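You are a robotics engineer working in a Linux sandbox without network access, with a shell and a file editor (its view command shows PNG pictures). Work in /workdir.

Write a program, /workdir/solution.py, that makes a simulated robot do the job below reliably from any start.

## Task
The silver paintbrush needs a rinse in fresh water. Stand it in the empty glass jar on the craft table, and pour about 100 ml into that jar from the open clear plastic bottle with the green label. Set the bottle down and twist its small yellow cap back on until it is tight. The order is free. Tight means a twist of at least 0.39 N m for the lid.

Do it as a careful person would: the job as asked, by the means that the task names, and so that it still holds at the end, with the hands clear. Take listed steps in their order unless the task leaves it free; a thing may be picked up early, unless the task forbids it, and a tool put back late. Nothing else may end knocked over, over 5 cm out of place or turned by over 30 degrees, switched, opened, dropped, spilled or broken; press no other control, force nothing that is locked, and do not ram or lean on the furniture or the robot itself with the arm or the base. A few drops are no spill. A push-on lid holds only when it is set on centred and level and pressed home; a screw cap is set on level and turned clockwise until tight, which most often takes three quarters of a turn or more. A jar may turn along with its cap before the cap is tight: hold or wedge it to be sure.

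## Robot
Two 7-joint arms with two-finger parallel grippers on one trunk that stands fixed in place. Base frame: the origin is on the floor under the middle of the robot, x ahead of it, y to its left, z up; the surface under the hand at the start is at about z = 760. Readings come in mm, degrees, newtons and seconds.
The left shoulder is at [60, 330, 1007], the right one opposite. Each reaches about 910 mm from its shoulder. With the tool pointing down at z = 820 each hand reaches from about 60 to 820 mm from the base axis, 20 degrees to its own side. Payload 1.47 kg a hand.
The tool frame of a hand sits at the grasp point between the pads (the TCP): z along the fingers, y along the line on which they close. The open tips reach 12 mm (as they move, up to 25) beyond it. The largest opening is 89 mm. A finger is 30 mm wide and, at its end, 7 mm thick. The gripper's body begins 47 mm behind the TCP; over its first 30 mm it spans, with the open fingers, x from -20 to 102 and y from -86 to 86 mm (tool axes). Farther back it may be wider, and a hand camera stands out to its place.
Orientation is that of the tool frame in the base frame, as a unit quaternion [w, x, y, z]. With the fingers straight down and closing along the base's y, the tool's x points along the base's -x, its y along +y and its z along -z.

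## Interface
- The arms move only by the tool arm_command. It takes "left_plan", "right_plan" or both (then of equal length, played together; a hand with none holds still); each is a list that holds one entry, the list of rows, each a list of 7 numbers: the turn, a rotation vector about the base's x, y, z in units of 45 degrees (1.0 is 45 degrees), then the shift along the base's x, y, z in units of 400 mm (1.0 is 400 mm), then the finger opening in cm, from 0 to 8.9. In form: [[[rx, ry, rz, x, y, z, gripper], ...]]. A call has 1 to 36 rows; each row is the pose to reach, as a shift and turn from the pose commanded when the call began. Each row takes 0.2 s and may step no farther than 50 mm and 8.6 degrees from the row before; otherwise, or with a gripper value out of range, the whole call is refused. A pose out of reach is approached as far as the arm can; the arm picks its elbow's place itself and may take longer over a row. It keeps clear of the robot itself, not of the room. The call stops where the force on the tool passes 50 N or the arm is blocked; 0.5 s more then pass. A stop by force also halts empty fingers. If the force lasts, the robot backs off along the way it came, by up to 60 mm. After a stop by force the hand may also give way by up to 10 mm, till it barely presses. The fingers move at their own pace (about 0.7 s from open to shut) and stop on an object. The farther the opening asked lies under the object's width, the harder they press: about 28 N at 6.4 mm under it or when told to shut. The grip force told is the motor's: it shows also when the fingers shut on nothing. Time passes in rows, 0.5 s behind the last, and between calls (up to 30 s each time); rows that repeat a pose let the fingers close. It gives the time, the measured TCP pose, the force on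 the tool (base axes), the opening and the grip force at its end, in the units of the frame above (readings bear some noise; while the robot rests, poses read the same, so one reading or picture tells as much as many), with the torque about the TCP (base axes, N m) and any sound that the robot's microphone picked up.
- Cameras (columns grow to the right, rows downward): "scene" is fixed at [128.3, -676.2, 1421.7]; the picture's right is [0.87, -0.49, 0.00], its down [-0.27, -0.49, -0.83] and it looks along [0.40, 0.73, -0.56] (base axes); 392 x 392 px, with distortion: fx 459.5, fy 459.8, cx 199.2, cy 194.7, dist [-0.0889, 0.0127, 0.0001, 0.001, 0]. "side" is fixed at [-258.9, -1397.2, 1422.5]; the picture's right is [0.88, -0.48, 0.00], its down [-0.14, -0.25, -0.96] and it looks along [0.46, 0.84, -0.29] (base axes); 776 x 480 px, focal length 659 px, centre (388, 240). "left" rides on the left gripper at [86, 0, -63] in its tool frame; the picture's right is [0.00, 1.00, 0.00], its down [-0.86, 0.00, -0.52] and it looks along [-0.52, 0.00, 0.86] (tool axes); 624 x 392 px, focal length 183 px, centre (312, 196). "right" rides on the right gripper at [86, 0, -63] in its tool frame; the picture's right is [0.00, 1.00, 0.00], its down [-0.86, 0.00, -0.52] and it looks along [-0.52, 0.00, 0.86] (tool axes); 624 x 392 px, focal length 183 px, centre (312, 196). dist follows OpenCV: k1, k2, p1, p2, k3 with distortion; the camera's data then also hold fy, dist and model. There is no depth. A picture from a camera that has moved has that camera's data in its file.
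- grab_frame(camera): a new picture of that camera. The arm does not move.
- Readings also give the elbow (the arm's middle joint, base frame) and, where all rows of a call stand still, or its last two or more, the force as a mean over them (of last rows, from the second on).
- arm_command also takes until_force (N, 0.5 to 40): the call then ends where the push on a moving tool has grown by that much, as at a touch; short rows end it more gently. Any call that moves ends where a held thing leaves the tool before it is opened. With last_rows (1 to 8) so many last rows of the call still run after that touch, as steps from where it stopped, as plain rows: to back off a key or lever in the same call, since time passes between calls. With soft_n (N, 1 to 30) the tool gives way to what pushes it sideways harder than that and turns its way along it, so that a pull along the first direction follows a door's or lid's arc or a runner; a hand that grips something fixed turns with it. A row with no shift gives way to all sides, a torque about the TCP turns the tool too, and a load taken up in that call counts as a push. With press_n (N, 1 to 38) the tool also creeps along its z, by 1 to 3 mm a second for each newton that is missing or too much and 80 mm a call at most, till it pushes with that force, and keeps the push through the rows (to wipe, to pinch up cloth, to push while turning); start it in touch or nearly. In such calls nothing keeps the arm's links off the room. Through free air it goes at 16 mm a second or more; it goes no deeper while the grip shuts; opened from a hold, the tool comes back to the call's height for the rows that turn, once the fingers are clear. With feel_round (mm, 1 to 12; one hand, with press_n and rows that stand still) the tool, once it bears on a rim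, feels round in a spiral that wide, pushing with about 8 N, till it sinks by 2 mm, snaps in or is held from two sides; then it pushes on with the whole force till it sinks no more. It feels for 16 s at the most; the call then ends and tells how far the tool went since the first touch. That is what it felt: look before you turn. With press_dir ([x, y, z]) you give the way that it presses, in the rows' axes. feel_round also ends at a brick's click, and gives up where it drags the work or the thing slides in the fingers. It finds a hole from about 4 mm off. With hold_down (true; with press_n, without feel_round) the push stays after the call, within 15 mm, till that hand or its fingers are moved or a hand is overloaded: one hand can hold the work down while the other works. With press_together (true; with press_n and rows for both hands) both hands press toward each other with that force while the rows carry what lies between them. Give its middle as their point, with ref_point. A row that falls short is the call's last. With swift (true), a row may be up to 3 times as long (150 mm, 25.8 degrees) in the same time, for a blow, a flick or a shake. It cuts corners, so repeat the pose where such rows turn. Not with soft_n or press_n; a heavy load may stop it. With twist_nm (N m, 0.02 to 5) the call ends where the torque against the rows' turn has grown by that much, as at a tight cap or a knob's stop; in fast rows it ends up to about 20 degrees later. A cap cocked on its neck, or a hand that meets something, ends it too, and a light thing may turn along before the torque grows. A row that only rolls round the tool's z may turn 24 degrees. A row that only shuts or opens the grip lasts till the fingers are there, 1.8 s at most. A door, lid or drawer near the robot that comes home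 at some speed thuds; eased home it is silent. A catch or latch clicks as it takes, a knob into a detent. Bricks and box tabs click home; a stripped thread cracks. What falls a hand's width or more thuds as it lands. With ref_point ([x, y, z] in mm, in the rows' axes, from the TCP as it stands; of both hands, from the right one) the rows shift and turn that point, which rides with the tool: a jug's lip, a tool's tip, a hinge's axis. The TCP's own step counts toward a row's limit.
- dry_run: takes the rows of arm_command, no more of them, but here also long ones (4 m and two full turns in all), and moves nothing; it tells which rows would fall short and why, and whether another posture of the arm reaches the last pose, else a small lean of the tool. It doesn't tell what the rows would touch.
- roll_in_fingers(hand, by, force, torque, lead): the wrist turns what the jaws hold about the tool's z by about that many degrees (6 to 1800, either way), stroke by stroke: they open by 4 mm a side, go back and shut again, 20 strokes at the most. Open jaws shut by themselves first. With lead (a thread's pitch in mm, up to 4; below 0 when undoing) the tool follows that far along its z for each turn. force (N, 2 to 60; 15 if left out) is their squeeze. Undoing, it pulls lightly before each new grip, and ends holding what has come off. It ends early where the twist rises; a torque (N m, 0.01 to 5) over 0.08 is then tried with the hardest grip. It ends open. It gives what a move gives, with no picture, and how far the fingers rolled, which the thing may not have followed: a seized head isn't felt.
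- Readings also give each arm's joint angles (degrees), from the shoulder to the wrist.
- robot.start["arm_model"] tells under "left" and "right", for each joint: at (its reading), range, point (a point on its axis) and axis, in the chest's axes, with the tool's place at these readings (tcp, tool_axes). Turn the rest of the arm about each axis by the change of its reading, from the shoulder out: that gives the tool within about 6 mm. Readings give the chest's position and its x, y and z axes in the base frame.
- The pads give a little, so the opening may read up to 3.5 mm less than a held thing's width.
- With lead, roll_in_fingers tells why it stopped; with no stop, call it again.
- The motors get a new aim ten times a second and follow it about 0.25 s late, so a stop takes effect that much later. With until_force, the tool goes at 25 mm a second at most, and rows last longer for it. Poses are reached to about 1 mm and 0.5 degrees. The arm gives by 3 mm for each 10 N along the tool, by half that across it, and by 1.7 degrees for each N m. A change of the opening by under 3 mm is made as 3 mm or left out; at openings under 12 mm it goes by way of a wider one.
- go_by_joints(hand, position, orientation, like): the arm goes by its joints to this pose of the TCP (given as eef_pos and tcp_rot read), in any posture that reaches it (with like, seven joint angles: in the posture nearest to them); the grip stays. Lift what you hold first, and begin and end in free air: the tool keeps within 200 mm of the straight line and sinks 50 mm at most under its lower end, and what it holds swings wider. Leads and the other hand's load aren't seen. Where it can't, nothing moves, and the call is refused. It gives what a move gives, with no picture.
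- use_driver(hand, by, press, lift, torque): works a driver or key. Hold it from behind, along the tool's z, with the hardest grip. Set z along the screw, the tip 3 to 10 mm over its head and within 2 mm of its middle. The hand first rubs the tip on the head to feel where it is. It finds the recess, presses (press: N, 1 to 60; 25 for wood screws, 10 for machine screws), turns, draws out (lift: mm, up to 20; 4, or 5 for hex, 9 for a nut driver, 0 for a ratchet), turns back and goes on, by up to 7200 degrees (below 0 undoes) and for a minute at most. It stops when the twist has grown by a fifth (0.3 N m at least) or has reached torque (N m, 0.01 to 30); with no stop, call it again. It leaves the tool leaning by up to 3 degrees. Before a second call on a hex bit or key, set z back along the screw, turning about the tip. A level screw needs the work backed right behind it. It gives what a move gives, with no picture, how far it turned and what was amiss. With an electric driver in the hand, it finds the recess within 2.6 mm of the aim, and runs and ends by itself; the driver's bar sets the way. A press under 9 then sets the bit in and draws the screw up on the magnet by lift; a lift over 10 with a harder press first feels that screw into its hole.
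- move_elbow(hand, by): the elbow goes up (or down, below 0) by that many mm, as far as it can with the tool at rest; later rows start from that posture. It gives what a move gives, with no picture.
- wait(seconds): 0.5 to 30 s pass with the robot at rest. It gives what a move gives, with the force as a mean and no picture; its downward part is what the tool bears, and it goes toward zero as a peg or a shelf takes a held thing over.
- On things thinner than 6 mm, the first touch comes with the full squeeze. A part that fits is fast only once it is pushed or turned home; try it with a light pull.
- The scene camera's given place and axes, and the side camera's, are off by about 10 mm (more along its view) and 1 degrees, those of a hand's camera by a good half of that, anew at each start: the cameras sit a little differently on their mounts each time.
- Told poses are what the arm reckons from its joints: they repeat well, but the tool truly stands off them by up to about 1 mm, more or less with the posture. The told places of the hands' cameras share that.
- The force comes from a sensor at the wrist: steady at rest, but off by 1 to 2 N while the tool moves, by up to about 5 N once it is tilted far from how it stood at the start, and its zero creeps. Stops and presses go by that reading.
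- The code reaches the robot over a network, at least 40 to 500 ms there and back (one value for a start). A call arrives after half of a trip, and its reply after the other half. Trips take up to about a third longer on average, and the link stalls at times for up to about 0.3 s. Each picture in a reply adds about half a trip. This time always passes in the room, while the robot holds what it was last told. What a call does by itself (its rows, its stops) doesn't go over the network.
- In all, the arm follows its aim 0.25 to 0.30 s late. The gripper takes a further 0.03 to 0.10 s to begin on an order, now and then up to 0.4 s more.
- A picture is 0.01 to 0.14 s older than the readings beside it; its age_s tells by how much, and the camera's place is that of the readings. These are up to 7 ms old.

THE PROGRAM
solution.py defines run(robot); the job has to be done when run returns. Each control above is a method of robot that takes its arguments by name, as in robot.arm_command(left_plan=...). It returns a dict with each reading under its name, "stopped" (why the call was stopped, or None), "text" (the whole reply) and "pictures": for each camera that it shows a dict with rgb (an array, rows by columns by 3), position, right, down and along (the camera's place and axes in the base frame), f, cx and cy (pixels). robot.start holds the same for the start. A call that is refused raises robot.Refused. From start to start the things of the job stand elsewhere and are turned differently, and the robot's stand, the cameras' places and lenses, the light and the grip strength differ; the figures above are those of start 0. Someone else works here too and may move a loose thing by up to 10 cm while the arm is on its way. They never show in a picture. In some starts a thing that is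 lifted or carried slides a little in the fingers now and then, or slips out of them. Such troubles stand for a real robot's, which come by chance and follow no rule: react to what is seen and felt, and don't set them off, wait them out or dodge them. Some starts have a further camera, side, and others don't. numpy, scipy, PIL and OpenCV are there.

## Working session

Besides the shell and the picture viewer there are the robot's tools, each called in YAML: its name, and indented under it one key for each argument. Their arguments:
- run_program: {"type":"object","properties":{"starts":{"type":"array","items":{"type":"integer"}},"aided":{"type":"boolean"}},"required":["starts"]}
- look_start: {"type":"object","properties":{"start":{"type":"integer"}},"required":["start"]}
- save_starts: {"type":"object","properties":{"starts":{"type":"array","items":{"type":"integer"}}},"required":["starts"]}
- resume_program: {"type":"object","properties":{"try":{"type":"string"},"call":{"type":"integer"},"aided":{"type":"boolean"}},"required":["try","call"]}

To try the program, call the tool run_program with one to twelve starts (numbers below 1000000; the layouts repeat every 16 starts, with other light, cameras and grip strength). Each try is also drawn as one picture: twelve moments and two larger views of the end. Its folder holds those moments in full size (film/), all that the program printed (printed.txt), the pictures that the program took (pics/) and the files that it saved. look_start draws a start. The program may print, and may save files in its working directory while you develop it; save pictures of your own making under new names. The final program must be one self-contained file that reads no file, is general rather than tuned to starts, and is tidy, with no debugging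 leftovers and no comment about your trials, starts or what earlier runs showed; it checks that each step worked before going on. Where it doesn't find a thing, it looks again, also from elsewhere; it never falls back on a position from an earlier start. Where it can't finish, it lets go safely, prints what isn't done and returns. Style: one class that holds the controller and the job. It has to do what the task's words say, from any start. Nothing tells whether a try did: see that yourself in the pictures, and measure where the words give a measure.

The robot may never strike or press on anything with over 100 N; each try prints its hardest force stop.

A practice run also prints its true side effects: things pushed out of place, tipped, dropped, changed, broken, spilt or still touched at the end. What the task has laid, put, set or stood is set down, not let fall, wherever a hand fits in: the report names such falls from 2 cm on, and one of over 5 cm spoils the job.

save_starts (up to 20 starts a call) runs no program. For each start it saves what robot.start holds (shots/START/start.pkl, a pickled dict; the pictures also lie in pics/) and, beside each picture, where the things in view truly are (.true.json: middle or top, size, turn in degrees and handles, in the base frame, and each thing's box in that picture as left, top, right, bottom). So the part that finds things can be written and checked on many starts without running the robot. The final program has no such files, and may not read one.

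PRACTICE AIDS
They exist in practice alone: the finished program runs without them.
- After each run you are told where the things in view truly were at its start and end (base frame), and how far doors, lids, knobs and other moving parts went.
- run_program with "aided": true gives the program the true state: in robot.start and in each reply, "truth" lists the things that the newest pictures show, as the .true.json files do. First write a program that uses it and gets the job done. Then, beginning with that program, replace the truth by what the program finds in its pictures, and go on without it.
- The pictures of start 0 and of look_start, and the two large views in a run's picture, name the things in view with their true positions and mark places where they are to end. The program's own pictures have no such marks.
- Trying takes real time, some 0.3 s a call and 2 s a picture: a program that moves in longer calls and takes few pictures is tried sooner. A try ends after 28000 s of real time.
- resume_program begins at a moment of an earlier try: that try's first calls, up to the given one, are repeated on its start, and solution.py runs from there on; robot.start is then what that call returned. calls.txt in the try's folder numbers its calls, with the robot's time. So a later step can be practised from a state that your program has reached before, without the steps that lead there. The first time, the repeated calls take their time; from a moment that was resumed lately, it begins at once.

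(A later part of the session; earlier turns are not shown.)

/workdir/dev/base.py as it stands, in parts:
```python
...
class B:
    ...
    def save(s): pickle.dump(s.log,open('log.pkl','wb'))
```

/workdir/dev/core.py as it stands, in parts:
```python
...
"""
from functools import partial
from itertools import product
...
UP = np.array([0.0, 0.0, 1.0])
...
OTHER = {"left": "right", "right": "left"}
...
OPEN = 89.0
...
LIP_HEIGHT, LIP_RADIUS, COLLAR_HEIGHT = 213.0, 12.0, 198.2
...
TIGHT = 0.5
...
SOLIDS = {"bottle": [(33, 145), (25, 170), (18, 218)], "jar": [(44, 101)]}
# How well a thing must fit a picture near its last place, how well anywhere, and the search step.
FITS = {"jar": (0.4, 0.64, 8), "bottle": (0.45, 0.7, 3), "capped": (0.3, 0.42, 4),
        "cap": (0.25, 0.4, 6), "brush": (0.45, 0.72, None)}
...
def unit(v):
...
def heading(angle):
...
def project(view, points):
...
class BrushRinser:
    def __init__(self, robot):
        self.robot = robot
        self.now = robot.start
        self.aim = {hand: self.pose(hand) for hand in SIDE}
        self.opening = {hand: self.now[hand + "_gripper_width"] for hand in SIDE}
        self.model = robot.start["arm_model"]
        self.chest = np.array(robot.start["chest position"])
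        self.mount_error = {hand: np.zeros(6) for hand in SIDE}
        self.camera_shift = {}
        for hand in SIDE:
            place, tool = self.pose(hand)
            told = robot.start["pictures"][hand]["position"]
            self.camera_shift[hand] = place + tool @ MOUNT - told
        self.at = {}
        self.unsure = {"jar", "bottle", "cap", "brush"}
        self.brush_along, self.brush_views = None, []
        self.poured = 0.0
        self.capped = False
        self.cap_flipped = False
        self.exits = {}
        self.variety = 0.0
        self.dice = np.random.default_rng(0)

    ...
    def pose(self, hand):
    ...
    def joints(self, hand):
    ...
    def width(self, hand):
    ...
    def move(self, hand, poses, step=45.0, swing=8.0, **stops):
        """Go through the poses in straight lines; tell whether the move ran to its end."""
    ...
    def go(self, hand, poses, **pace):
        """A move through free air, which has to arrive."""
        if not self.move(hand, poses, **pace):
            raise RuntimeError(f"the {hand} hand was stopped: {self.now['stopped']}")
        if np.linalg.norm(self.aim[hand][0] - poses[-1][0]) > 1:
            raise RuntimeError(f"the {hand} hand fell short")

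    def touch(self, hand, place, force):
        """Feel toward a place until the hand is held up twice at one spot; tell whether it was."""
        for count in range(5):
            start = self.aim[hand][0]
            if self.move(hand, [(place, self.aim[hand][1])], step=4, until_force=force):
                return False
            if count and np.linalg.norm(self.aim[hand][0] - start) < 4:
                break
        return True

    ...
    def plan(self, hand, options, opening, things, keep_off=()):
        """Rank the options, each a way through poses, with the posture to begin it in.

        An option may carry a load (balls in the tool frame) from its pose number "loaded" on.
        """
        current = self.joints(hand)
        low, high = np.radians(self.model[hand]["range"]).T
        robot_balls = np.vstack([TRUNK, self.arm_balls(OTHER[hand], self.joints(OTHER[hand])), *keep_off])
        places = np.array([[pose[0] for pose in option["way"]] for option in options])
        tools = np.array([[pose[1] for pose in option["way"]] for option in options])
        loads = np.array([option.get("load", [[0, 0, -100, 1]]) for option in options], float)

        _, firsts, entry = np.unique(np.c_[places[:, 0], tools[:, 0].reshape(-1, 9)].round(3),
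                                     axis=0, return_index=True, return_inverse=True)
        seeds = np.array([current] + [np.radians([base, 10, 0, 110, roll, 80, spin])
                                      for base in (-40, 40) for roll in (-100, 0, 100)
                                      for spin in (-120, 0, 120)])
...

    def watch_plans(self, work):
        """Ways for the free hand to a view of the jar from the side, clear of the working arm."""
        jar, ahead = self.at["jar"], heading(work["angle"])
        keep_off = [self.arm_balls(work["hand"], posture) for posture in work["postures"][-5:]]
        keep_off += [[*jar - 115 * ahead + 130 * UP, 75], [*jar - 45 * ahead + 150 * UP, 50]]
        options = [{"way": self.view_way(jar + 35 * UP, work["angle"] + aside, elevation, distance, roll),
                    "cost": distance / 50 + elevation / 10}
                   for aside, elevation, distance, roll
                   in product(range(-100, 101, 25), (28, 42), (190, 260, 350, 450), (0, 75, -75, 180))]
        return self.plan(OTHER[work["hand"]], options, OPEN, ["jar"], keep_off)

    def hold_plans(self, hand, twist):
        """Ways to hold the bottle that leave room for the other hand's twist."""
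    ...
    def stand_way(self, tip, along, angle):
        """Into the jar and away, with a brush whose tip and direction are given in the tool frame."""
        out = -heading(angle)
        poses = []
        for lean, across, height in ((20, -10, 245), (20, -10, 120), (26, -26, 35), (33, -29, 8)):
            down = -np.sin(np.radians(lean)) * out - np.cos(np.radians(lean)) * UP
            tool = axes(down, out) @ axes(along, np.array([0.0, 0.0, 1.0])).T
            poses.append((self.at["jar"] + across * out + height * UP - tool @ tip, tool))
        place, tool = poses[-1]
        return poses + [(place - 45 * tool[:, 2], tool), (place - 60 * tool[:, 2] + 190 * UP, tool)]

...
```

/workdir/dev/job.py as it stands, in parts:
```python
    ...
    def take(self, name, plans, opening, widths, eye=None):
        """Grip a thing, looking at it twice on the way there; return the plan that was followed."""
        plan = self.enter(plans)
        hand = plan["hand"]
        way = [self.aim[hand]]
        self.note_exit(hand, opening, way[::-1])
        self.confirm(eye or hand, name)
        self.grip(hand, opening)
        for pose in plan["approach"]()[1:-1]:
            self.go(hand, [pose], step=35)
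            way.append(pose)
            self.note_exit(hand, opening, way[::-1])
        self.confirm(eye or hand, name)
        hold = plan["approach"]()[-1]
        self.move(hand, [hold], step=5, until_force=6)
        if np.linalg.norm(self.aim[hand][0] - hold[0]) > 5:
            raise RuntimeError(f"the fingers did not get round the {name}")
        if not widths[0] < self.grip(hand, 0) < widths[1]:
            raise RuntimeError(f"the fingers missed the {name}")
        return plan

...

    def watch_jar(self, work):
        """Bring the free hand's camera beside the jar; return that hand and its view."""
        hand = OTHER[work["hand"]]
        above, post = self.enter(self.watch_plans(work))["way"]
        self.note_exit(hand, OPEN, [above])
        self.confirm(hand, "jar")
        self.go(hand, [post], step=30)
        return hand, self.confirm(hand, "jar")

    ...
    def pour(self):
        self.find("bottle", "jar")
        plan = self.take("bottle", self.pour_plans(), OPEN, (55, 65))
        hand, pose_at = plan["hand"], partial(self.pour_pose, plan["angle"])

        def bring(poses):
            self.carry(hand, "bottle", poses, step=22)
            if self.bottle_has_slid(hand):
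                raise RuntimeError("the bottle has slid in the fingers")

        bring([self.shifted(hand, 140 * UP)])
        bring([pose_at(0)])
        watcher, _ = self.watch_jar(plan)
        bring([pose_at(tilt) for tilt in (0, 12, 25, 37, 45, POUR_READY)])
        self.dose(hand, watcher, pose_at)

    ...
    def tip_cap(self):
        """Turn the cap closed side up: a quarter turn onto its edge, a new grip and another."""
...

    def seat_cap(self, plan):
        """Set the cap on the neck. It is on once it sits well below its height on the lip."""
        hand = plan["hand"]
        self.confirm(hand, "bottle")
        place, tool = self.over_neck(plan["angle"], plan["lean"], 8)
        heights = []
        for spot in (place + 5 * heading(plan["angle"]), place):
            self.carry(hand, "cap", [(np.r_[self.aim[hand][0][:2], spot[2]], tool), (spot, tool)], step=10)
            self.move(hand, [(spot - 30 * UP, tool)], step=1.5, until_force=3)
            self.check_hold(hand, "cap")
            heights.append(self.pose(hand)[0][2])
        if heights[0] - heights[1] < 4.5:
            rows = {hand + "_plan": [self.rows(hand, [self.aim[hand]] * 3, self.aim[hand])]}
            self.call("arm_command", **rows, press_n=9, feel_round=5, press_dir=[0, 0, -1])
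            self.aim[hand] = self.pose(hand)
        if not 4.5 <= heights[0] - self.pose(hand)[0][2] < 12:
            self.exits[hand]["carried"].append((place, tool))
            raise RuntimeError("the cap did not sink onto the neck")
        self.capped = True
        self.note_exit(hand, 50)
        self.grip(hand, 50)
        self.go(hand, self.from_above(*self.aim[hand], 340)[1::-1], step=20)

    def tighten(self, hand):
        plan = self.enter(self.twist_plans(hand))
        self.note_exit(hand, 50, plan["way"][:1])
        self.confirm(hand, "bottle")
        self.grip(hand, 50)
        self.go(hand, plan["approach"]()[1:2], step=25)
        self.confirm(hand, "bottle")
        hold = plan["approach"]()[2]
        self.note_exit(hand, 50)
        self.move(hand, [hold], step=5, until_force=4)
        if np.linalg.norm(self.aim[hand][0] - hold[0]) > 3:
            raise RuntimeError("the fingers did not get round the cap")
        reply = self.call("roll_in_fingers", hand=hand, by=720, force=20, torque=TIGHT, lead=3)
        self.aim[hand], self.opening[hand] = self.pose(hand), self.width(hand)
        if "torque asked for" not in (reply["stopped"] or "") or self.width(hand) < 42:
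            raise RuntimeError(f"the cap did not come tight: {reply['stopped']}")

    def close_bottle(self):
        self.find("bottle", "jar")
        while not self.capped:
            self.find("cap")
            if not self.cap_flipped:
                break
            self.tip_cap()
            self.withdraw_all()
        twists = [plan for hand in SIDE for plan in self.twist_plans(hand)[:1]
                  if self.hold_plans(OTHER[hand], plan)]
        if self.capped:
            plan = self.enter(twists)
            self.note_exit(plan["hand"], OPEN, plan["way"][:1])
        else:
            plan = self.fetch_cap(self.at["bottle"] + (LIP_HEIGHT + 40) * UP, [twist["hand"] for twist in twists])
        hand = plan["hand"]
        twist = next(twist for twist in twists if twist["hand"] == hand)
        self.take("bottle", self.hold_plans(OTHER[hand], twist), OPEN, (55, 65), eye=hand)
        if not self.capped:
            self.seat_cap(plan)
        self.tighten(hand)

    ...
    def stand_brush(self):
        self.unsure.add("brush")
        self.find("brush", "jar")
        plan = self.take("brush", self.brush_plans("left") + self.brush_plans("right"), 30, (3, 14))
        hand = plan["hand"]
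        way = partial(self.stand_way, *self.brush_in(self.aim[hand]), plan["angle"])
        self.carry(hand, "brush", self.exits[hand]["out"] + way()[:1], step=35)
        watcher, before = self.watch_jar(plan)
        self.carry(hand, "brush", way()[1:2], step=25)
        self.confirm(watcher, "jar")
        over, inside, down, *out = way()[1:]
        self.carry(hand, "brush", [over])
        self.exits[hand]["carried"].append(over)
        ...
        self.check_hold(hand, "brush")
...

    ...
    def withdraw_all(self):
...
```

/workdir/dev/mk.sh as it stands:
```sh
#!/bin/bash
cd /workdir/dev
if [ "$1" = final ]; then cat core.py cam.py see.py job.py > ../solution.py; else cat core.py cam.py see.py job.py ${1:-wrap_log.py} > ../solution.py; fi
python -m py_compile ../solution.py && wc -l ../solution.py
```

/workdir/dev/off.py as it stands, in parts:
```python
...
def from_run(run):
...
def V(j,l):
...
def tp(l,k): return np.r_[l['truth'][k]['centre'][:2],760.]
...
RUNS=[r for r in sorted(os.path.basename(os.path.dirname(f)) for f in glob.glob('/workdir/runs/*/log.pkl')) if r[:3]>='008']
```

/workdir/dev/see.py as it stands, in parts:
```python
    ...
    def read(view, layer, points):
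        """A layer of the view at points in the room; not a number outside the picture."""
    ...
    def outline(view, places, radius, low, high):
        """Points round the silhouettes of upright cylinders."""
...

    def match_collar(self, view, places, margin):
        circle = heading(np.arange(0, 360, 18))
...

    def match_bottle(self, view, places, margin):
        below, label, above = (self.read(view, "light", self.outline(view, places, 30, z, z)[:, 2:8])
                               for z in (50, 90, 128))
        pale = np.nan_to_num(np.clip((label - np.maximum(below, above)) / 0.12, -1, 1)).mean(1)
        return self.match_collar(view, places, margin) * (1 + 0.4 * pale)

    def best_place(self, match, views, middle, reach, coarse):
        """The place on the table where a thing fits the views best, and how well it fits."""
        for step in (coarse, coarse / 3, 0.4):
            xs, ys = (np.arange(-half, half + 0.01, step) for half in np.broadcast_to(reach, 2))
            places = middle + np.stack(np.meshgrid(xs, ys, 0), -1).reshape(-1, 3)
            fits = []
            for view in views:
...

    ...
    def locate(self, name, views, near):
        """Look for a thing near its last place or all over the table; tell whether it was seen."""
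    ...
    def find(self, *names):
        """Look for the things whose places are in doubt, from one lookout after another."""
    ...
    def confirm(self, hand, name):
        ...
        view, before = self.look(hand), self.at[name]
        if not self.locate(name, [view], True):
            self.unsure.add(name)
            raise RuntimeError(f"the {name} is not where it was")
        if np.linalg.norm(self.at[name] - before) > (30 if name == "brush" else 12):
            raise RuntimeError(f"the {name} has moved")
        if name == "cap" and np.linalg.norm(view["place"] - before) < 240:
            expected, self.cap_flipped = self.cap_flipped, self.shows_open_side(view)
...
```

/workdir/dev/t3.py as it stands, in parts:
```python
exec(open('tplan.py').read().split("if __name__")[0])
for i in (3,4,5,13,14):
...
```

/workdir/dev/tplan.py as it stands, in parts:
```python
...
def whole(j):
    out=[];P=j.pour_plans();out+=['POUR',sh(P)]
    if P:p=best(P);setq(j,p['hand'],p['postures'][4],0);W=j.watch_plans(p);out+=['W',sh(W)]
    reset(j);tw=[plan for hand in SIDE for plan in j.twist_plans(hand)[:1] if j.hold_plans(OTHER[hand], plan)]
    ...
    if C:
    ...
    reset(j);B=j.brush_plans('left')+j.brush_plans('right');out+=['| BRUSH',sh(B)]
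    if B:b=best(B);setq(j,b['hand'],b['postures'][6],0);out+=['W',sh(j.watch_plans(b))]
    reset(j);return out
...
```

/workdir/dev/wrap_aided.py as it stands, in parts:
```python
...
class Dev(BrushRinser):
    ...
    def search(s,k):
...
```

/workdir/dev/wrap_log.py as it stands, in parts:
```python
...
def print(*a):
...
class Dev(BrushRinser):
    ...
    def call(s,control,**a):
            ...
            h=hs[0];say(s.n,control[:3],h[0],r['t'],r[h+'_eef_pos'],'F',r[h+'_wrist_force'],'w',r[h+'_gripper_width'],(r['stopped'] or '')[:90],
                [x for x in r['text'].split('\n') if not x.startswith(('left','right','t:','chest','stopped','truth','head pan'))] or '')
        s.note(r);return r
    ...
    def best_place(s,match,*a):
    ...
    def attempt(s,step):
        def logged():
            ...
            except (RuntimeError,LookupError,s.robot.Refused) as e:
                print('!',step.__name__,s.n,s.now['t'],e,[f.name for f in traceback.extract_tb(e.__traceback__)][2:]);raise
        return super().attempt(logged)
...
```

View /workdir/dev/m.png

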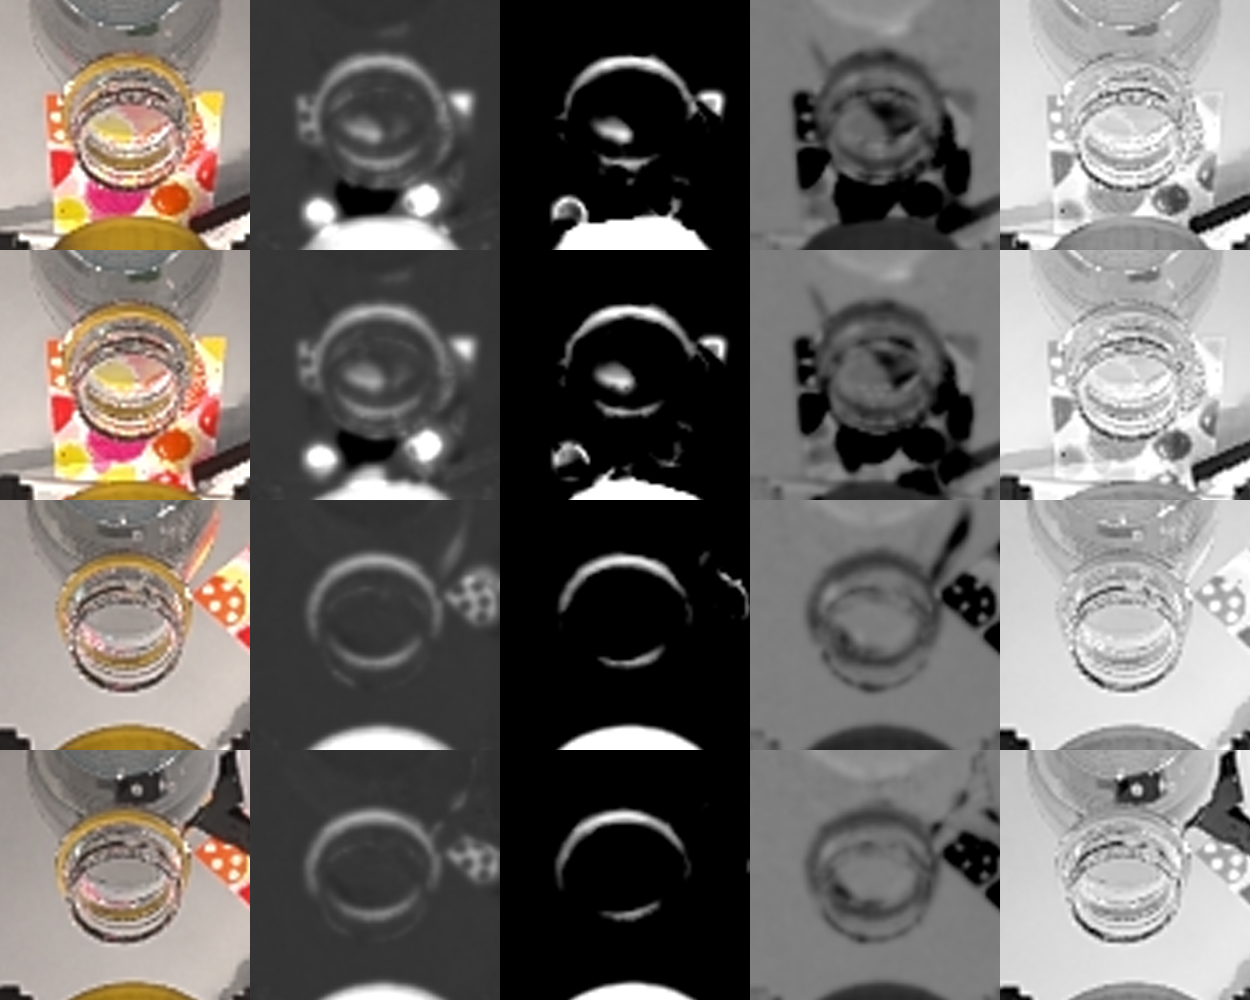

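```bash
cd /workdir/dev; cat > ev4.py <<'E'
from off import *
import sys
def variant(inner,n=20,lab=0.4,lo=-1,sc=0.18,hs=(0,)):
    def m(self,view,places,margin):
        circle = heading(np.arange(0, 360, 360/n))
        R=lambda radius,dz=0:self.read(view, "yellow", places[:, None] + radius * circle + (COLLAR_HEIGHT+dz) * UP)
        collar=R(15);rise=np.minimum(collar-R(19+margin),collar-R(inner(margin)))
        c=np.nan_to_num(np.tanh(rise / sc)).mean(1)
        below, label, above = (self.read(view, "light", self.outline(view, places, 30, z, z)[:, 2:8]) for z in (50, 90, 128))
        pale = np.nan_to_num(np.clip((label - np.maximum(below, above)) / 0.12, -1, 1)).mean(1)
        return c*(1+lab*np.maximum(pale,lo))
    return m
VAR={'old':variant(lambda m:5),'r11':variant(lambda m:11-m),'r11+':variant(lambda m:11-m,lo=0),'r12n30+':variant(lambda m:12-m,n=30,lo=0)}
if __name__=='__main__':
  rows=[]
  for run in RUNS[int(sys.argv[1])::2]:
    j,L=from_run(run);cnt=0
    for i,l in enumerate(L):
        T=l['truth']
        if 'bottle' not in T or abs(T['bottle']['centre'][2]-866)>1.5 or T['bottle']['tilt']>1 or 'cap' not in T:continue
        c=tp(l,'bottle')
        if np.linalg.norm(tp(l,'cap')-c)<10 and T['cap']['centre'][2]<1000:continue
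        if not any(o['name']=='water bottle' for o in l['seen'] or []):continue
        pic=l['pic'];d=c+198*UP-pic['position']
        if np.linalg.norm(d)>330 or unit(d)@pic['along']<0.7 or unit(d)[2]>-0.2:continue
        v=V(j,l);u=project(v,c+198*UP)
        if not(30<u[0]<594 and 20<u[1]<360):continue
        cnt+=1
        if cnt>6 and run[:3]<'015':continue
        out=[]
        for k,m in VAR.items():
            f=lambda *a:m(j,*a)
            p,ft=j.best_place(f,[v],c,4,2)
            def far(view,pl,mg):return f(view,pl,mg)*(np.linalg.norm(pl-c,axis=1)>7)
            q,ff=j.best_place(far,[v],c,125,3)
            out.append((ft[0],ff[0],np.linalg.norm(p-c)))
        rows.append(out);o=np.array(out)
        if (o[:,0]-o[:,1]).min()<0.25:print(run,i,l['tag'],round(np.linalg.norm(d)),*[x for x in o],flush=True)
  np.save(f'ev4_{sys.argv[1]}.npy',rows)
E
(python ev4.py 0 > a0.txt & python ev4.py 1 > a1.txt; wait); cat a0.txt a1.txt | cut -c1-170 | head -50; python -c "
import numpy as np
np.set_printoptions(precision=2,suppress=True)
r=np.r_[np.load('ev4_0.npy'),np.load('ev4_1.npy')];print(len(r))
for k in range(r.shape[1]):print(np.percentile(r[:,k,0],[0,2,10,50]),np.percentile(r[:,k,1],[50,90,100]),np.percentile(r[:,k,0]-r[:,k,1],[0,2,10]),np.percentile(r[:,k,2],[50,90,100]))"
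```

```text
008_start4 10 again brush 310 [0.06 0.23 5.9 ] [0.06 0.16 4.14] [0.06 0.17 4.14] [0.06 0.14 4.14]
012_start12 48 again bottle 157 [0.68 0.44 3.22] [0.66 0.47 3.22] [0.66 0.5  3.22] [0.66 0.44 2.88]
012_start9 4 again bottle 262 [0.26 0.22 0.19] [0.34 0.25 0.89] [0.34 0.26 0.89] [0.35 0.27 0.81]
012_start9 12 again bottle 264 [0.23 0.25 0.3 ] [0.35 0.24 0.3 ] [0.35 0.24 0.3 ] [0.35 0.24 0.19]
012_start9 13 again bottle 263 [0.13 0.3  0.3 ] [0.18 0.24 0.19] [0.18 0.26 0.19] [0.2  0.23 0.42]
012_start9 17 again bottle 292 [-0.57  0.26 10.94] [-0.43  0.27 10.94] [-0.47  0.29 10.94] [0.03 0.25 0.48]
012_start9 18 again bottle 263 [0.1  0.23 0.81] [0.18 0.19 1.07] [0.18 0.21 1.07] [0.22 0.21 1.07]
012_start9 43 again bottle 282 [0.26 0.21 1.21] [0.44 0.25 0.84] [0.44 0.27 0.84] [0.46 0.25 0.48]
008_start1 4 again bottle 263 [0.6  0.39 0.3 ] [0.63 0.3  0.3 ] [0.63 0.27 0.3 ] [0.64 0.25 0.38]
009_start1 8 again bottle 264 [0.63 0.43 0.48] [0.61 0.3  0.3 ] [0.61 0.25 0.3 ] [0.63 0.25 0.6 ]
009_start1 16 again bottle 264 [0.55 0.35 0.38] [0.51 0.27 0.97] [0.51 0.28 0.97] [0.51 0.21 0.6 ]
009_start17 14 cap fell 304 [0.58 0.25 2.85] [0.48 0.22 1.87] [0.48 0.25 1.87] [0.43 0.25 2.45]
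012_start0 51 again bottle 157 [0.33 0.4  1.9 ] [0.49 0.29 1.42] [0.49 0.27 1.42] [0.59 0.25 1.26]
014_start4 7 again cap 287 [0.58 0.41 2.45] [0.52 0.41 2.09] [0.52 0.6  2.09] [0.48 0.57 2.77]
015_start0 37 confirm<take 169 [0.61 0.59 2.15] [0.68 0.47 0.48] [0.68 0.55 0.48] [0.78 0.5  1.26]
015_start0 40 confirm<take 156 [0.59 0.52 1.91] [0.51 0.52 1.91] [0.51 0.52 1.91] [0.5  0.45 1.91]
015_start0 41 confirm<take 156 [0.63 0.52 1.91] [0.55 0.52 1.91] [0.55 0.51 1.91] [0.53 0.45 1.87]
015_start0 44 confirm<take 170 [0.42 0.37 2.37] [0.68 0.31 0.57] [0.68 0.36 0.57] [0.8  0.36 1.92]
015_start0 50 confirm<seat_cap 169 [0.52 0.35 0.38] [0.52 0.35 0.38] [0.72 0.42 0.55] [0.76 0.39 0.6 ]
178
[-0.57  0.18  0.63  0.96] [0.31 0.41 0.59] [-0.83 -0.1   0.25] [ 1.19  2.29 10.94]
[-0.43  0.27  0.63  0.95] [0.27 0.36 0.52] [-0.71 -0.01  0.31] [ 1.09  1.97 10.94]
[-0.47  0.27  0.64  0.95] [0.29 0.43 0.6 ] [-0.75 -0.05  0.32] [ 1.07  1.97 10.94]
[0.03 0.29 0.64 0.92] [0.25 0.4  0.57] [-0.23 -0.01  0.35] [1.1  2.12 4.14]
```

```bash
cd /workdir/dev; cat ev1.py; python - <<'E'
s=open('see.py').read()
a=s.index("    def match_collar");b=s.index("    def best_place")
s=s[:a]+'''    def match_bottle(self, view, places, margin):
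        """A thin yellow ring at the collar's height, best with a pale label below it."""
        circle = heading(np.arange(0, 360, 12))
        collar, *beside = (self.read(view, "yellow", places[:, None] + radius * circle + COLLAR_HEIGHT * UP)
                           for radius in (15, 19 + margin, 12 - margin))
        ring = np.nan_to_num(np.tanh((collar - np.maximum(*beside)) / 0.18)).mean(1)
        below, label, above = (self.read(view, "light", self.outline(view, places, 30, z, z)[:, 2:8])
                               for z in (50, 90, 128))
        pale = np.nan_to_num(np.clip((label - np.maximum(below, above)) / 0.12, -1, 1)).mean(1)
        return ring * (1 + 0.4 * np.maximum(pale, 0))

'''+s[b:]
open('see.py','w').write(s)
E
time python ev1.py bottle | tail -42
```

```text
from off import *
import sys
name=sys.argv[1];step={'jar':8,'cap':6,'bottle':3}[name]
for i in range(36):
    j,L=from_shot(i);vs=[V(j,l) for l in L];m=getattr(j,'match_'+name);t=time.time()
    p,f=j.best_place(m,vs,np.array([450.,0,760]),(280,600),step);c=tp(L[0],name);t=time.time()-t
    def m2(v,P,mg):return m(v,P,mg)*(np.linalg.norm(P-c,axis=1)>40)
    q,g=j.best_place(m2,vs,np.array([450.,0,760]),(280,600),step)
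    print(i,(p-c)[:2],f,'  false',q[:2].round(),g,round(t,1),'!!!' if np.linalg.norm(p-c)>6 else '')
0 [ 1.  -1.4] [0.56 0.84]   false [414.  69.] [-0.01  0.38] 1.6 
1 [0.6 0.4] [0.63 0.55]   false [428. 206.] [ 0.32 -0.15] 1.3 
2 [1. 0.] [0.79 1.01]   false [382. 133.] [-0.06  0.35] 1.4 
3 [ 0.  -0.4] [0.35 1.28]   false [419. 138.] [ 0.34 -0.16] 1.3 
4 [-0.4  1.2] [0.66 0.98]   false [476. 159.] [ 0.32 -0.08] 1.3 
5 [0.4 0. ] [0.57 0.93]   false [417. 156.] [ 0.36 -0.25] 1.6 
6 [ 0.  -0.4] [0.68 1.14]   false [387.  37.] [-0.02  0.37] 1.4 
7 [-0.4 -1.4] [0.81 1.04]   false [421.  70.] [-0.12  0.31] 1.5 
8 [2.4 0.6] [0.46 0.7 ]   false [360. 159.] [-0.03  0.36] 1.3 
9 [ 0.6 -0.4] [0.06 0.46]   false [413. 228.] [ 0.36 -0.17] 1.5 
10 [-0.6 -1.4] [0.74 1.16]   false [533. 117.] [-0.17  0.38] 1.2 
11 [ 1.4 -0.4] [0.87 0.19]   false [444. 110.] [-0.25  0.38] 1.5 
12 [-1.4  0. ] [0.32 0.09]   false [437. 137.] [-0.01  0.37] 1.3 
13 [-1.   0.6] [0.56 1.2 ]   false [412.  37.] [-0.01  0.34] 1.3 
14 [0.8 0.4] [0.66 0.99]   false [ 725. -157.] [0.03 0.4 ] 1.3 
15 [2. 0.] [0.87 0.58]   false [414. 256.] [ 0.35 -0.07] 1.5 
16 [ 0.6 -0.4] [0.67 0.78]   false [404.  52.] [-0.1   0.38] 1.4 
17 [0.6 0. ] [0.55 0.28]   false [443. 213.] [ 0.34 -0.17] 1.3 
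18 [0.  1.2] [0.75 1.08]   false [420. 152.] [-0.17  0.32] 1.3 
19 [ 1.  -0.4] [0.   0.97]   false [389.  35.] [-0.01  0.36] 1.4 
20 [-0.4  0. ] [0.89 0.8 ]   false [426.  47.] [0.02 0.35] 1.3 
21 [-0.6  0. ] [0.66 1.21]   false [420. 168.] [0.34 0.02] 1.5 
22 [-0.6 -0.8] [0.5  1.12]   false [387.  37.] [-0.08  0.36] 1.4 
23 [0.4 1. ] [0.73 0.77]   false [442. 193.] [ 0.34 -0.47] 1.3 
24 [-0.8  1. ] [0.44 0.97]   false [359. 153.] [-0.01  0.39] 1.3 
25 [1.4 1.4] [0.41 0.45]   false [415. 144.] [-0.03  0.38] 1.3 
26 [-0.4 -0.8] [0.93 1.13]   false [387.  91.] [-0.01  0.34] 1.3 
27 [0.2 0. ] [0.71 0.66]   false [431.  92.] [-0.03  0.33] 1.4 
28 [1.6 0.6] [0.51 0.38]   false [447. 220.] [0.33 0.  ] 1.3 
29 [-0.4  0. ] [0.78 0.82]   false [428.  52.] [-0.02  0.35] 1.3 
30 [-0.4 -0.6] [0.71 0.93]   false [525.  38.] [-0.06  0.35] 1.3 
31 [-0.8  0.2] [-0.37  0.47]   false [392. 250.] [ 0.31 -0.08] 1.3 
32 [ 0.6 -0.4] [0.84 0.68]   false [402.  58.] [-0.02  0.37] 1.5 
33 [-0.4  0. ] [0.63 0.29]   false [454. 197.] [ 0.35 -0.18] 1.4 
34 [ 0.6 -0.4] [1.19 0.8 ]   false [414. 308.] [ 0.3  -0.05] 1.5 
35 [0. 0.] [0.36 1.07]   false [404. -27.] [-0.05  0.38] 1.5 
real	1m42.980s
user	1m40.235s
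sys	0m2.848s
```

```bash
cd /workdir/runs; n=$(grep -n '^! stand_brush 682' 015_start0/out.txt | cut -d: -f1); sed -n "$((n-10)),\$p" 015_start0/out.txt | sed "s/\['stops so far.*//" | cut -c1-130 | grep -v "w 88\.[0-9] *$" | head -90
```

```text
677 arm r 1472.4 [628.6, -106.4, 787.2] F [0.1, -0.6, 0.4] w 29.6  
678 arm r 1473.7 [628.4, -106.4, 787.7] F [-0.5, -0.1, 0.3] w 8.5  
679 arm r 1475.0 [626.5, -107.1, 857.2] F [0.1, -0.4, 0.3] w 8.5  
      T brush [586.0, -69.0, 835.0] yaw 137.0 tilt 109
680 arm r 1477.3 [627.0, -107.6, 986.9] F [-0.7, 0.0, 0.2] w 8.5  
      T brush [586.0, -69.0, 965.0] yaw 137.0 tilt 109
681 arm r 1479.1 [513.5, -142.1, 1069.3] F [-0.4, -0.2, 0.4] w 8.5  
      T brush [473.0, -104.0, 1047.0] yaw 137.0 tilt 108
682 arm r 1481.9 [387.7, -163.0, 1135.4] F [-0.6, -0.6, -0.4] w 0.0 stopped in row 10 (right hand): the held thing left the tool; 
      T brush [383.0, -143.0, 765.0] yaw 132.0 tilt 144
! stand_brush 682 1481.9 the brush has slipped out ['carry', 'check_hold']
683 arm r 1483.2 [387.9, -162.7, 1135.3] F [-0.8, -0.7, -0.2] w 30.0  
684 arm r 1485.5 [327.2, -110.8, 1235.5] F [-0.5, -1.0, 0.1] w 30.0  
685 go_ r 1488.8 [309.9, -420.1, 1150.6] F [-0.2, -0.2, 0.3] w 30.0  
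== STEP stand_brush 1490.3
   LOOK 105 right find<stand_brush
     fit brush [ 455.2 -226.   762. ] [-66.7  74.    8.7] [99.3]
   LOOK 106 right confirm<take
     fit brush [ 456.6 -229.   762. ] [-68.7  72.1   8.7] [93.9]
     fit brush [ 456.8 -227.   762. ] [-67.1  73.7   7.8] [95.3 90.4]
696 arm r 1510.7 [234.9, -233.6, 1070.4] F [-0.4, -0.7, 0.1] w 30.0  
697 arm r 1512.8 [419.9, -186.9, 916.7] F [-0.6, -0.4, 0.4] w 30.0  
698 arm r 1514.0 [419.3, -186.5, 856.9] F [-0.1, -0.8, 0.5] w 30.0  
   LOOK 107 right confirm<take
     fit brush [ 456.8 -227.   762. ] [-66.9  73.8   8.7] [97.7]
     fit brush [ 456.8 -227.   762. ] [-67.2  73.6   7.8] [95.1 91.5 96.8]
700 arm r 1519.1 [419.5, -186.9, 787.2] F [0.4, 0.1, 0.8] w 30.0  
701 arm r 1520.2 [419.4, -187.0, 787.1] F [-0.2, -0.2, 0.3] w 8.8  
702 arm r 1521.5 [419.7, -187.4, 857.2] F [-0.4, -0.4, 0.2] w 8.8  
      T brush [382.0, -144.0, 836.0] yaw 131.0 tilt 143
703 arm r 1522.8 [419.9, -186.9, 917.1] F [-0.6, -0.3, 0.2] w 8.8  
      T brush [382.0, -144.0, 896.0] yaw 131.0 tilt 143
704 arm r 1524.9 [234.6, -234.4, 1069.7] F [-0.6, 0.0, 0.1] w 8.8  
      T brush [197.0, -191.0, 1048.0] yaw 131.0 tilt 143
705 arm r 1528.4 [327.7, -179.8, 1159.2] F [-1.8, -1.5, -0.7] w 8.8  
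      T brush [330.0, -185.0, 1098.0] yaw 96.0 tilt 103
   LOOK 108 left confirm<watch_jar
     fit jar [ 321.1 -158.1] [88.] err [-1.9 -2.1]
709 arm l 1535.8 [442.2, -113.3, 970.1] F [0.9, -1.8, 18.2] w 82.0 stopped in row 5 (left hand): the force on the tool passed its 
      T bottle [436.0, -68.0, 869.0] yaw -71.0 tilt 13
      T cap [453.0, -84.0, 970.0] yaw 4.0 tilt 13
! stand_brush 709 1535.8 the left hand was stopped: stopped in row 5 (left hand): the force on the tool passed its limit at 58 N (
710 arm l 1542.5 [444.1, -113.5, 974.9] F [1.2, -1.3, 17.3] w 84.0  
      T bottle [434.0, -66.0, 869.0] yaw -70.0 tilt 12
      T cap [451.0, -81.0, 970.0] yaw 5.0 tilt 12
      T bottle [417.0, -51.0, 866.0] yaw -71.0 tilt 0
      T cap [417.0, -51.0, 970.0] yaw 3.0 tilt 0
715 arm r 1554.4 [420.2, -186.8, 856.7] F [-0.6, -0.3, 0.5] w 8.5  
      T brush [382.0, -143.0, 835.0] yaw 131.0 tilt 137
716 arm r 1559.1 [420.5, -186.7, 786.7] F [-0.8, -0.6, 0.7] w 8.5 stopped in row 20 (right hand): the force on the tool changed by
      T brush [382.0, -143.0, 766.0] yaw 132.0 tilt 134
717 arm r 1560.2 [420.5, -186.6, 786.7] F [-0.5, -0.4, 0.4] w 8.5 stopped in row 2 (right hand): the force on the tool changed by 
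718 arm r 1561.6 [420.5, -186.6, 786.6] F [-0.3, -0.4, 0.0] w 30.0  
      T brush [383.0, -143.0, 765.0] yaw 132.0 tilt 144
719 arm r 1566.5 [234.2, -233.8, 1069.8] F [-0.2, -0.2, 0.1] w 30.0  
720 go_ r 1572.0 [310.1, -419.9, 1150.0] F [0.3, -0.1, 0.7] w 30.0  
== STEP stand_brush 1573.7
   LOOK 109 right find<stand_brush
     fit brush [ 454.2 -222.7  762. ] [-66.9  73.8   8.7] [99.4]
   LOOK 110 right confirm<take
     fit brush [ 454.7 -223.8  762. ] [-67.9  72.9   8.7] [94.1]
     fit brush [ 454.4 -222.6  762. ] [-67.6  73.7   0. ] [99.3 93.6]
731 arm r 1593.6 [359.8, -198.3, 1069.8] F [-0.1, -0.4, 0.2] w 29.6  
732 arm r 1594.9 [417.4, -181.7, 1027.2] F [-0.5, -0.2, 0.3] w 29.6  
733 arm r 1596.6 [417.1, -181.9, 857.2] F [0.2, -0.3, 0.8] w 29.6  
   LOOK 111 right confirm<take
     fit brush [ 455.2 -223.5  762. ] [-66.3  74.4   8.7] [95.8]
     fit brush [ 455.2 -223.5  762. ] [-66.3  74.1  10.5] [98.9 93.4 95.9]
735 arm r 1602.0 [418.3, -182.5, 786.6] F [-0.7, -0.6, 0.4] w 29.6  
736 arm r 1603.3 [418.3, -182.5, 786.4] F [-0.4, -0.6, 0.1] w 8.8  
737 arm r 1604.5 [417.3, -181.9, 857.9] F [-0.3, -0.2, 0.4] w 8.8  
      T brush [381.0, -143.0, 836.0] yaw 133.0 tilt 144
738 arm r 1606.2 [416.8, -182.7, 1026.0] F [-0.4, -0.3, -0.4] w 8.8  
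      T brush [381.0, -143.0, 1005.0] yaw 133.0 tilt 144
739 arm r 1607.5 [359.4, -198.2, 1069.2] F [-0.4, -0.5, 0.0] w 8.8  
      T brush [324.0, -158.0, 1048.0] yaw 132.0 tilt 144
740 arm r 1610.8 [341.1, -174.3, 1158.5] F [-0.6, -0.8, -0.4] w 8.8  
      T brush [347.0, -179.0, 1101.0] yaw 141.0 tilt 103
   LOOK 112 left confirm<watch_jar
     fit jar [ 323.  -156.2] [85.] err [-0.  -0.2]
744 arm l 1618.5 [391.6, -55.7, 964.1] F [0.5, -1.7, 21.5] w 80.3 stopped in row 5 (left hand): the force on the tool passed its l
      T bottle [413.0, -40.0, 868.0] yaw -67.0 tilt 6
      T cap [407.0, -29.0, 971.0] yaw 7.0 tilt 6
! stand_brush 744 1618.5 the left hand was stopped: stopped in row 5 (left hand): the force on the tool passed its limit at 68 N (
745 arm l 1625.2 [396.2, -56.7, 976.1] F [1.7, -3.2, 21.2] w 84.8  
      T bottle [418.0, -45.0, 867.0] yaw -61.0 tilt 2
      T cap [417.0, -43.0, 971.0] yaw 12.0 tilt 2
      T bottle [420.0, -48.0, 866.0] yaw -61.0 tilt 0
      T cap [420.0, -48.0, 970.0] yaw 13.0 tilt 0
750 arm r 1637.5 [417.4, -181.9, 857.4] F [-0.5, -0.1, 0.5] w 8.8  
```

```bash
cd /workdir/dev; python - <<'E'
def rep(f,a,b):
    s=open(f).read();assert s.count(a)==1,(f,a,s.count(a));open(f,'w').write(s.replace(a,b))
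rep('core.py','def watch_plans(self, work):','def watch_plans(self, work, things):')
rep('core.py','options, OPEN, ["jar"], keep_off)\n\n    def hold_plans','options, OPEN, things, keep_off)\n\n    def hold_plans')
rep('core.py','(26, -26, 35), (33, -29, 8))','(24, -22, 35), (30, -28, 7))')
rep('core.py','"bottle": (0.45, 0.7, 3)','"bottle": (0.45, 0.6, 3)')
rep('core.py','from functools import partial','import re\nfrom functools import partial')
rep('core.py','''        if not self.move(hand, poses, **pace):
            raise RuntimeError(f"the {hand} hand was stopped: {self.now['stopped']}")
''','''        if not self.move(hand, poses, **pace):
            raise RuntimeError(f"the {hand} hand was stopped: {self.now['stopped']}")
''')
rep('core.py','''    def touch(self, hand, place, force):''','''    def descend(self, hand, pose):
        """Go down among the things, ready to stop at a touch; later ways keep off such a spot."""
        if not self.move(hand, [pose], step=25, until_force=10):
            self.bumps.append([*self.aim[hand][0], 25])
            raise RuntimeError(f"the {hand} hand met something on its way down")

    def touch(self, hand, place, force):''')
rep('core.py','''self.joints(OTHER[hand])), *keep_off])''','''self.joints(OTHER[hand])),
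                                 *keep_off, *self.bumps])''')
rep('core.py','''        self.exits = {}
''','''        self.turned = 0.0
        self.exits = {}
        self.bumps = []
''')
rep('job.py','''            self.go(hand, [pose], step=35)
            way.append(pose)''','''            self.descend(hand, pose)
            way.append(pose)''')
rep('job.py','def watch_jar(self, work):','def watch_jar(self, work, things):')
rep('job.py','self.watch_plans(work))','self.watch_plans(work, things))')
rep('job.py','self.go(hand, [post], step=30)','self.descend(hand, post)')
rep('job.py','watcher, _ = self.watch_jar(plan)','watcher, _ = self.watch_jar(plan, ["jar"])')
rep('job.py','watcher, before = self.watch_jar(plan)','watcher, before = self.watch_jar(plan, list(SOLIDS))')
rep('job.py','self.find("brush", "jar")','self.find("bottle", "jar", "brush")')
rep('job.py','self.go(hand, plan["approach"]()[1:2], step=25)','self.descend(hand, plan["approach"]()[1])')
rep('job.py','''        reply = self.call("roll_in_fingers", hand=hand, by=720, force=20, torque=TIGHT, lead=3)
        self.aim[hand], self.opening[hand] = self.pose(hand), self.width(hand)
        if "torque asked for" not in (reply["stopped"] or "") or self.width(hand) < 42:
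            raise RuntimeError(f"the cap did not come tight: {reply['stopped']}")
''','''        why = self.roll_cap(hand, 720)
        slipped_at = re.search(r"about ([\\d.]+) N m", why)
        twist = TIGHT if "torque asked for" in why else float(slipped_at[1]) if slipped_at else 0
        if twist < 0.85 * TIGHT or self.width(hand) < 42:
            raise RuntimeError(f"the cap did not come tight: {why}")
        if self.turned < 140:
            self.roll_cap(hand, -self.turned - 30)
            self.turned = 0.0
            raise RuntimeError("the cap jammed before it was screwed down")
''')
rep('job.py','''    def tighten(self, hand):''','''    def roll_cap(self, hand, angle):
        """Screw the cap down, or up by an angle below zero; return why the turning stopped."""
        reply = self.call("roll_in_fingers", hand=hand, by=angle, force=20, torque=TIGHT,
                          lead=3 if angle > 0 else -3)
        self.aim[hand], self.opening[hand] = self.pose(hand), self.width(hand)
        self.turned += reply["fingers rolled"]
        return reply["stopped"] or ""

    def tighten(self, hand):''')
rep('job.py','''        while not self.capped:
            self.find("cap")
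            if not self.cap_flipped:
                break
            self.tip_cap()
            self.withdraw_all()
''','''        if not self.capped:
            self.right_cap()
''')
rep('job.py','''    def seat_cap(self, plan):''','''    def right_cap(self):
        """See to it that the cap lies closed side up."""
        for _ in range(4):
            self.find("cap")
            if not self.cap_flipped:
                return
            self.tip_cap()
            self.withdraw_all()
        raise RuntimeError("the cap could not be turned over")

    def seat_cap(self, plan):''')
rep('see.py','''        if not self.locate(name, [view], True):
            self.unsure.add(name)
            raise RuntimeError(f"the {name} is not where it was")
        if np.linalg.norm(self.at[name] - before) > (30 if name == "brush" else 12):
            raise RuntimeError(f"the {name} has moved")
''','''        seen = self.locate(name, [view], True)
        if not seen or np.linalg.norm(self.at[name] - before) > (30 if name == "brush" else 12):
            self.unsure.add(name)
            raise RuntimeError(f"the {name} is not where it was")
''')
rep('tplan.py','W=j.watch_plans(p)','W=j.watch_plans(p,["jar"])')
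rep('tplan.py','j.watch_plans(b)','j.watch_plans(b,list(SOLIDS))')
rep('wrap_log.py',"'truth','head pan'","'truth','head pan','stops so'")
rep('wrap_log.py',"print('!',step.__name__,s.n,s.now['t'],e,","print('!',step.__name__,s.n,s.now['t'],str(e)[:90],")
E
(python tplan.py 0 > a0.txt & python tplan.py 1 > a1.txt; wait); cat a0.txt a1.txt | sort -n | sed 's/.*| BRUSH//'; ./mk.sh
```

```text
 r1685/1.1 W l152/10.2 23
 r1082/1.3 W l7/12.7 20
 r1883/1.0 W l113/8.8 22
 r1763/1.1 W l2/12.8 22
 r1117/1.2 W l52/10.8 19
 r1550/1.1 W l5/12.7 22
 r1588/1.2 W l65/10.4 21
 r1137/1.3 W l26/11.2 19
 r1793/1.1 W l32/12.6 20
 l122/3.5 W r123/8.9 17
 r1890/1.2 W l38/10.9 23
 r765/2.2 W l35/8.9 16
 r739/2.3 W l4/9.4 18
 r1137/1.2 W l29/12.6 19
 r1681/1.1 W l22/12.6 21
 l597/2.5 W r164/8.6 17
1199 ../solution.py
```

```bash
cd /workdir/dev; sed -i 's/product(range(-100, 101, 25), (28, 42), (190, 260, 350, 450), (0, 75, -75, 180))/product(range(-125, 126, 25), (28, 42, 56), (190, 260, 350, 450), (0, 75, -75, 180))/' core.py; ./mk.sh
```

```text
1199 ../solution.py
```

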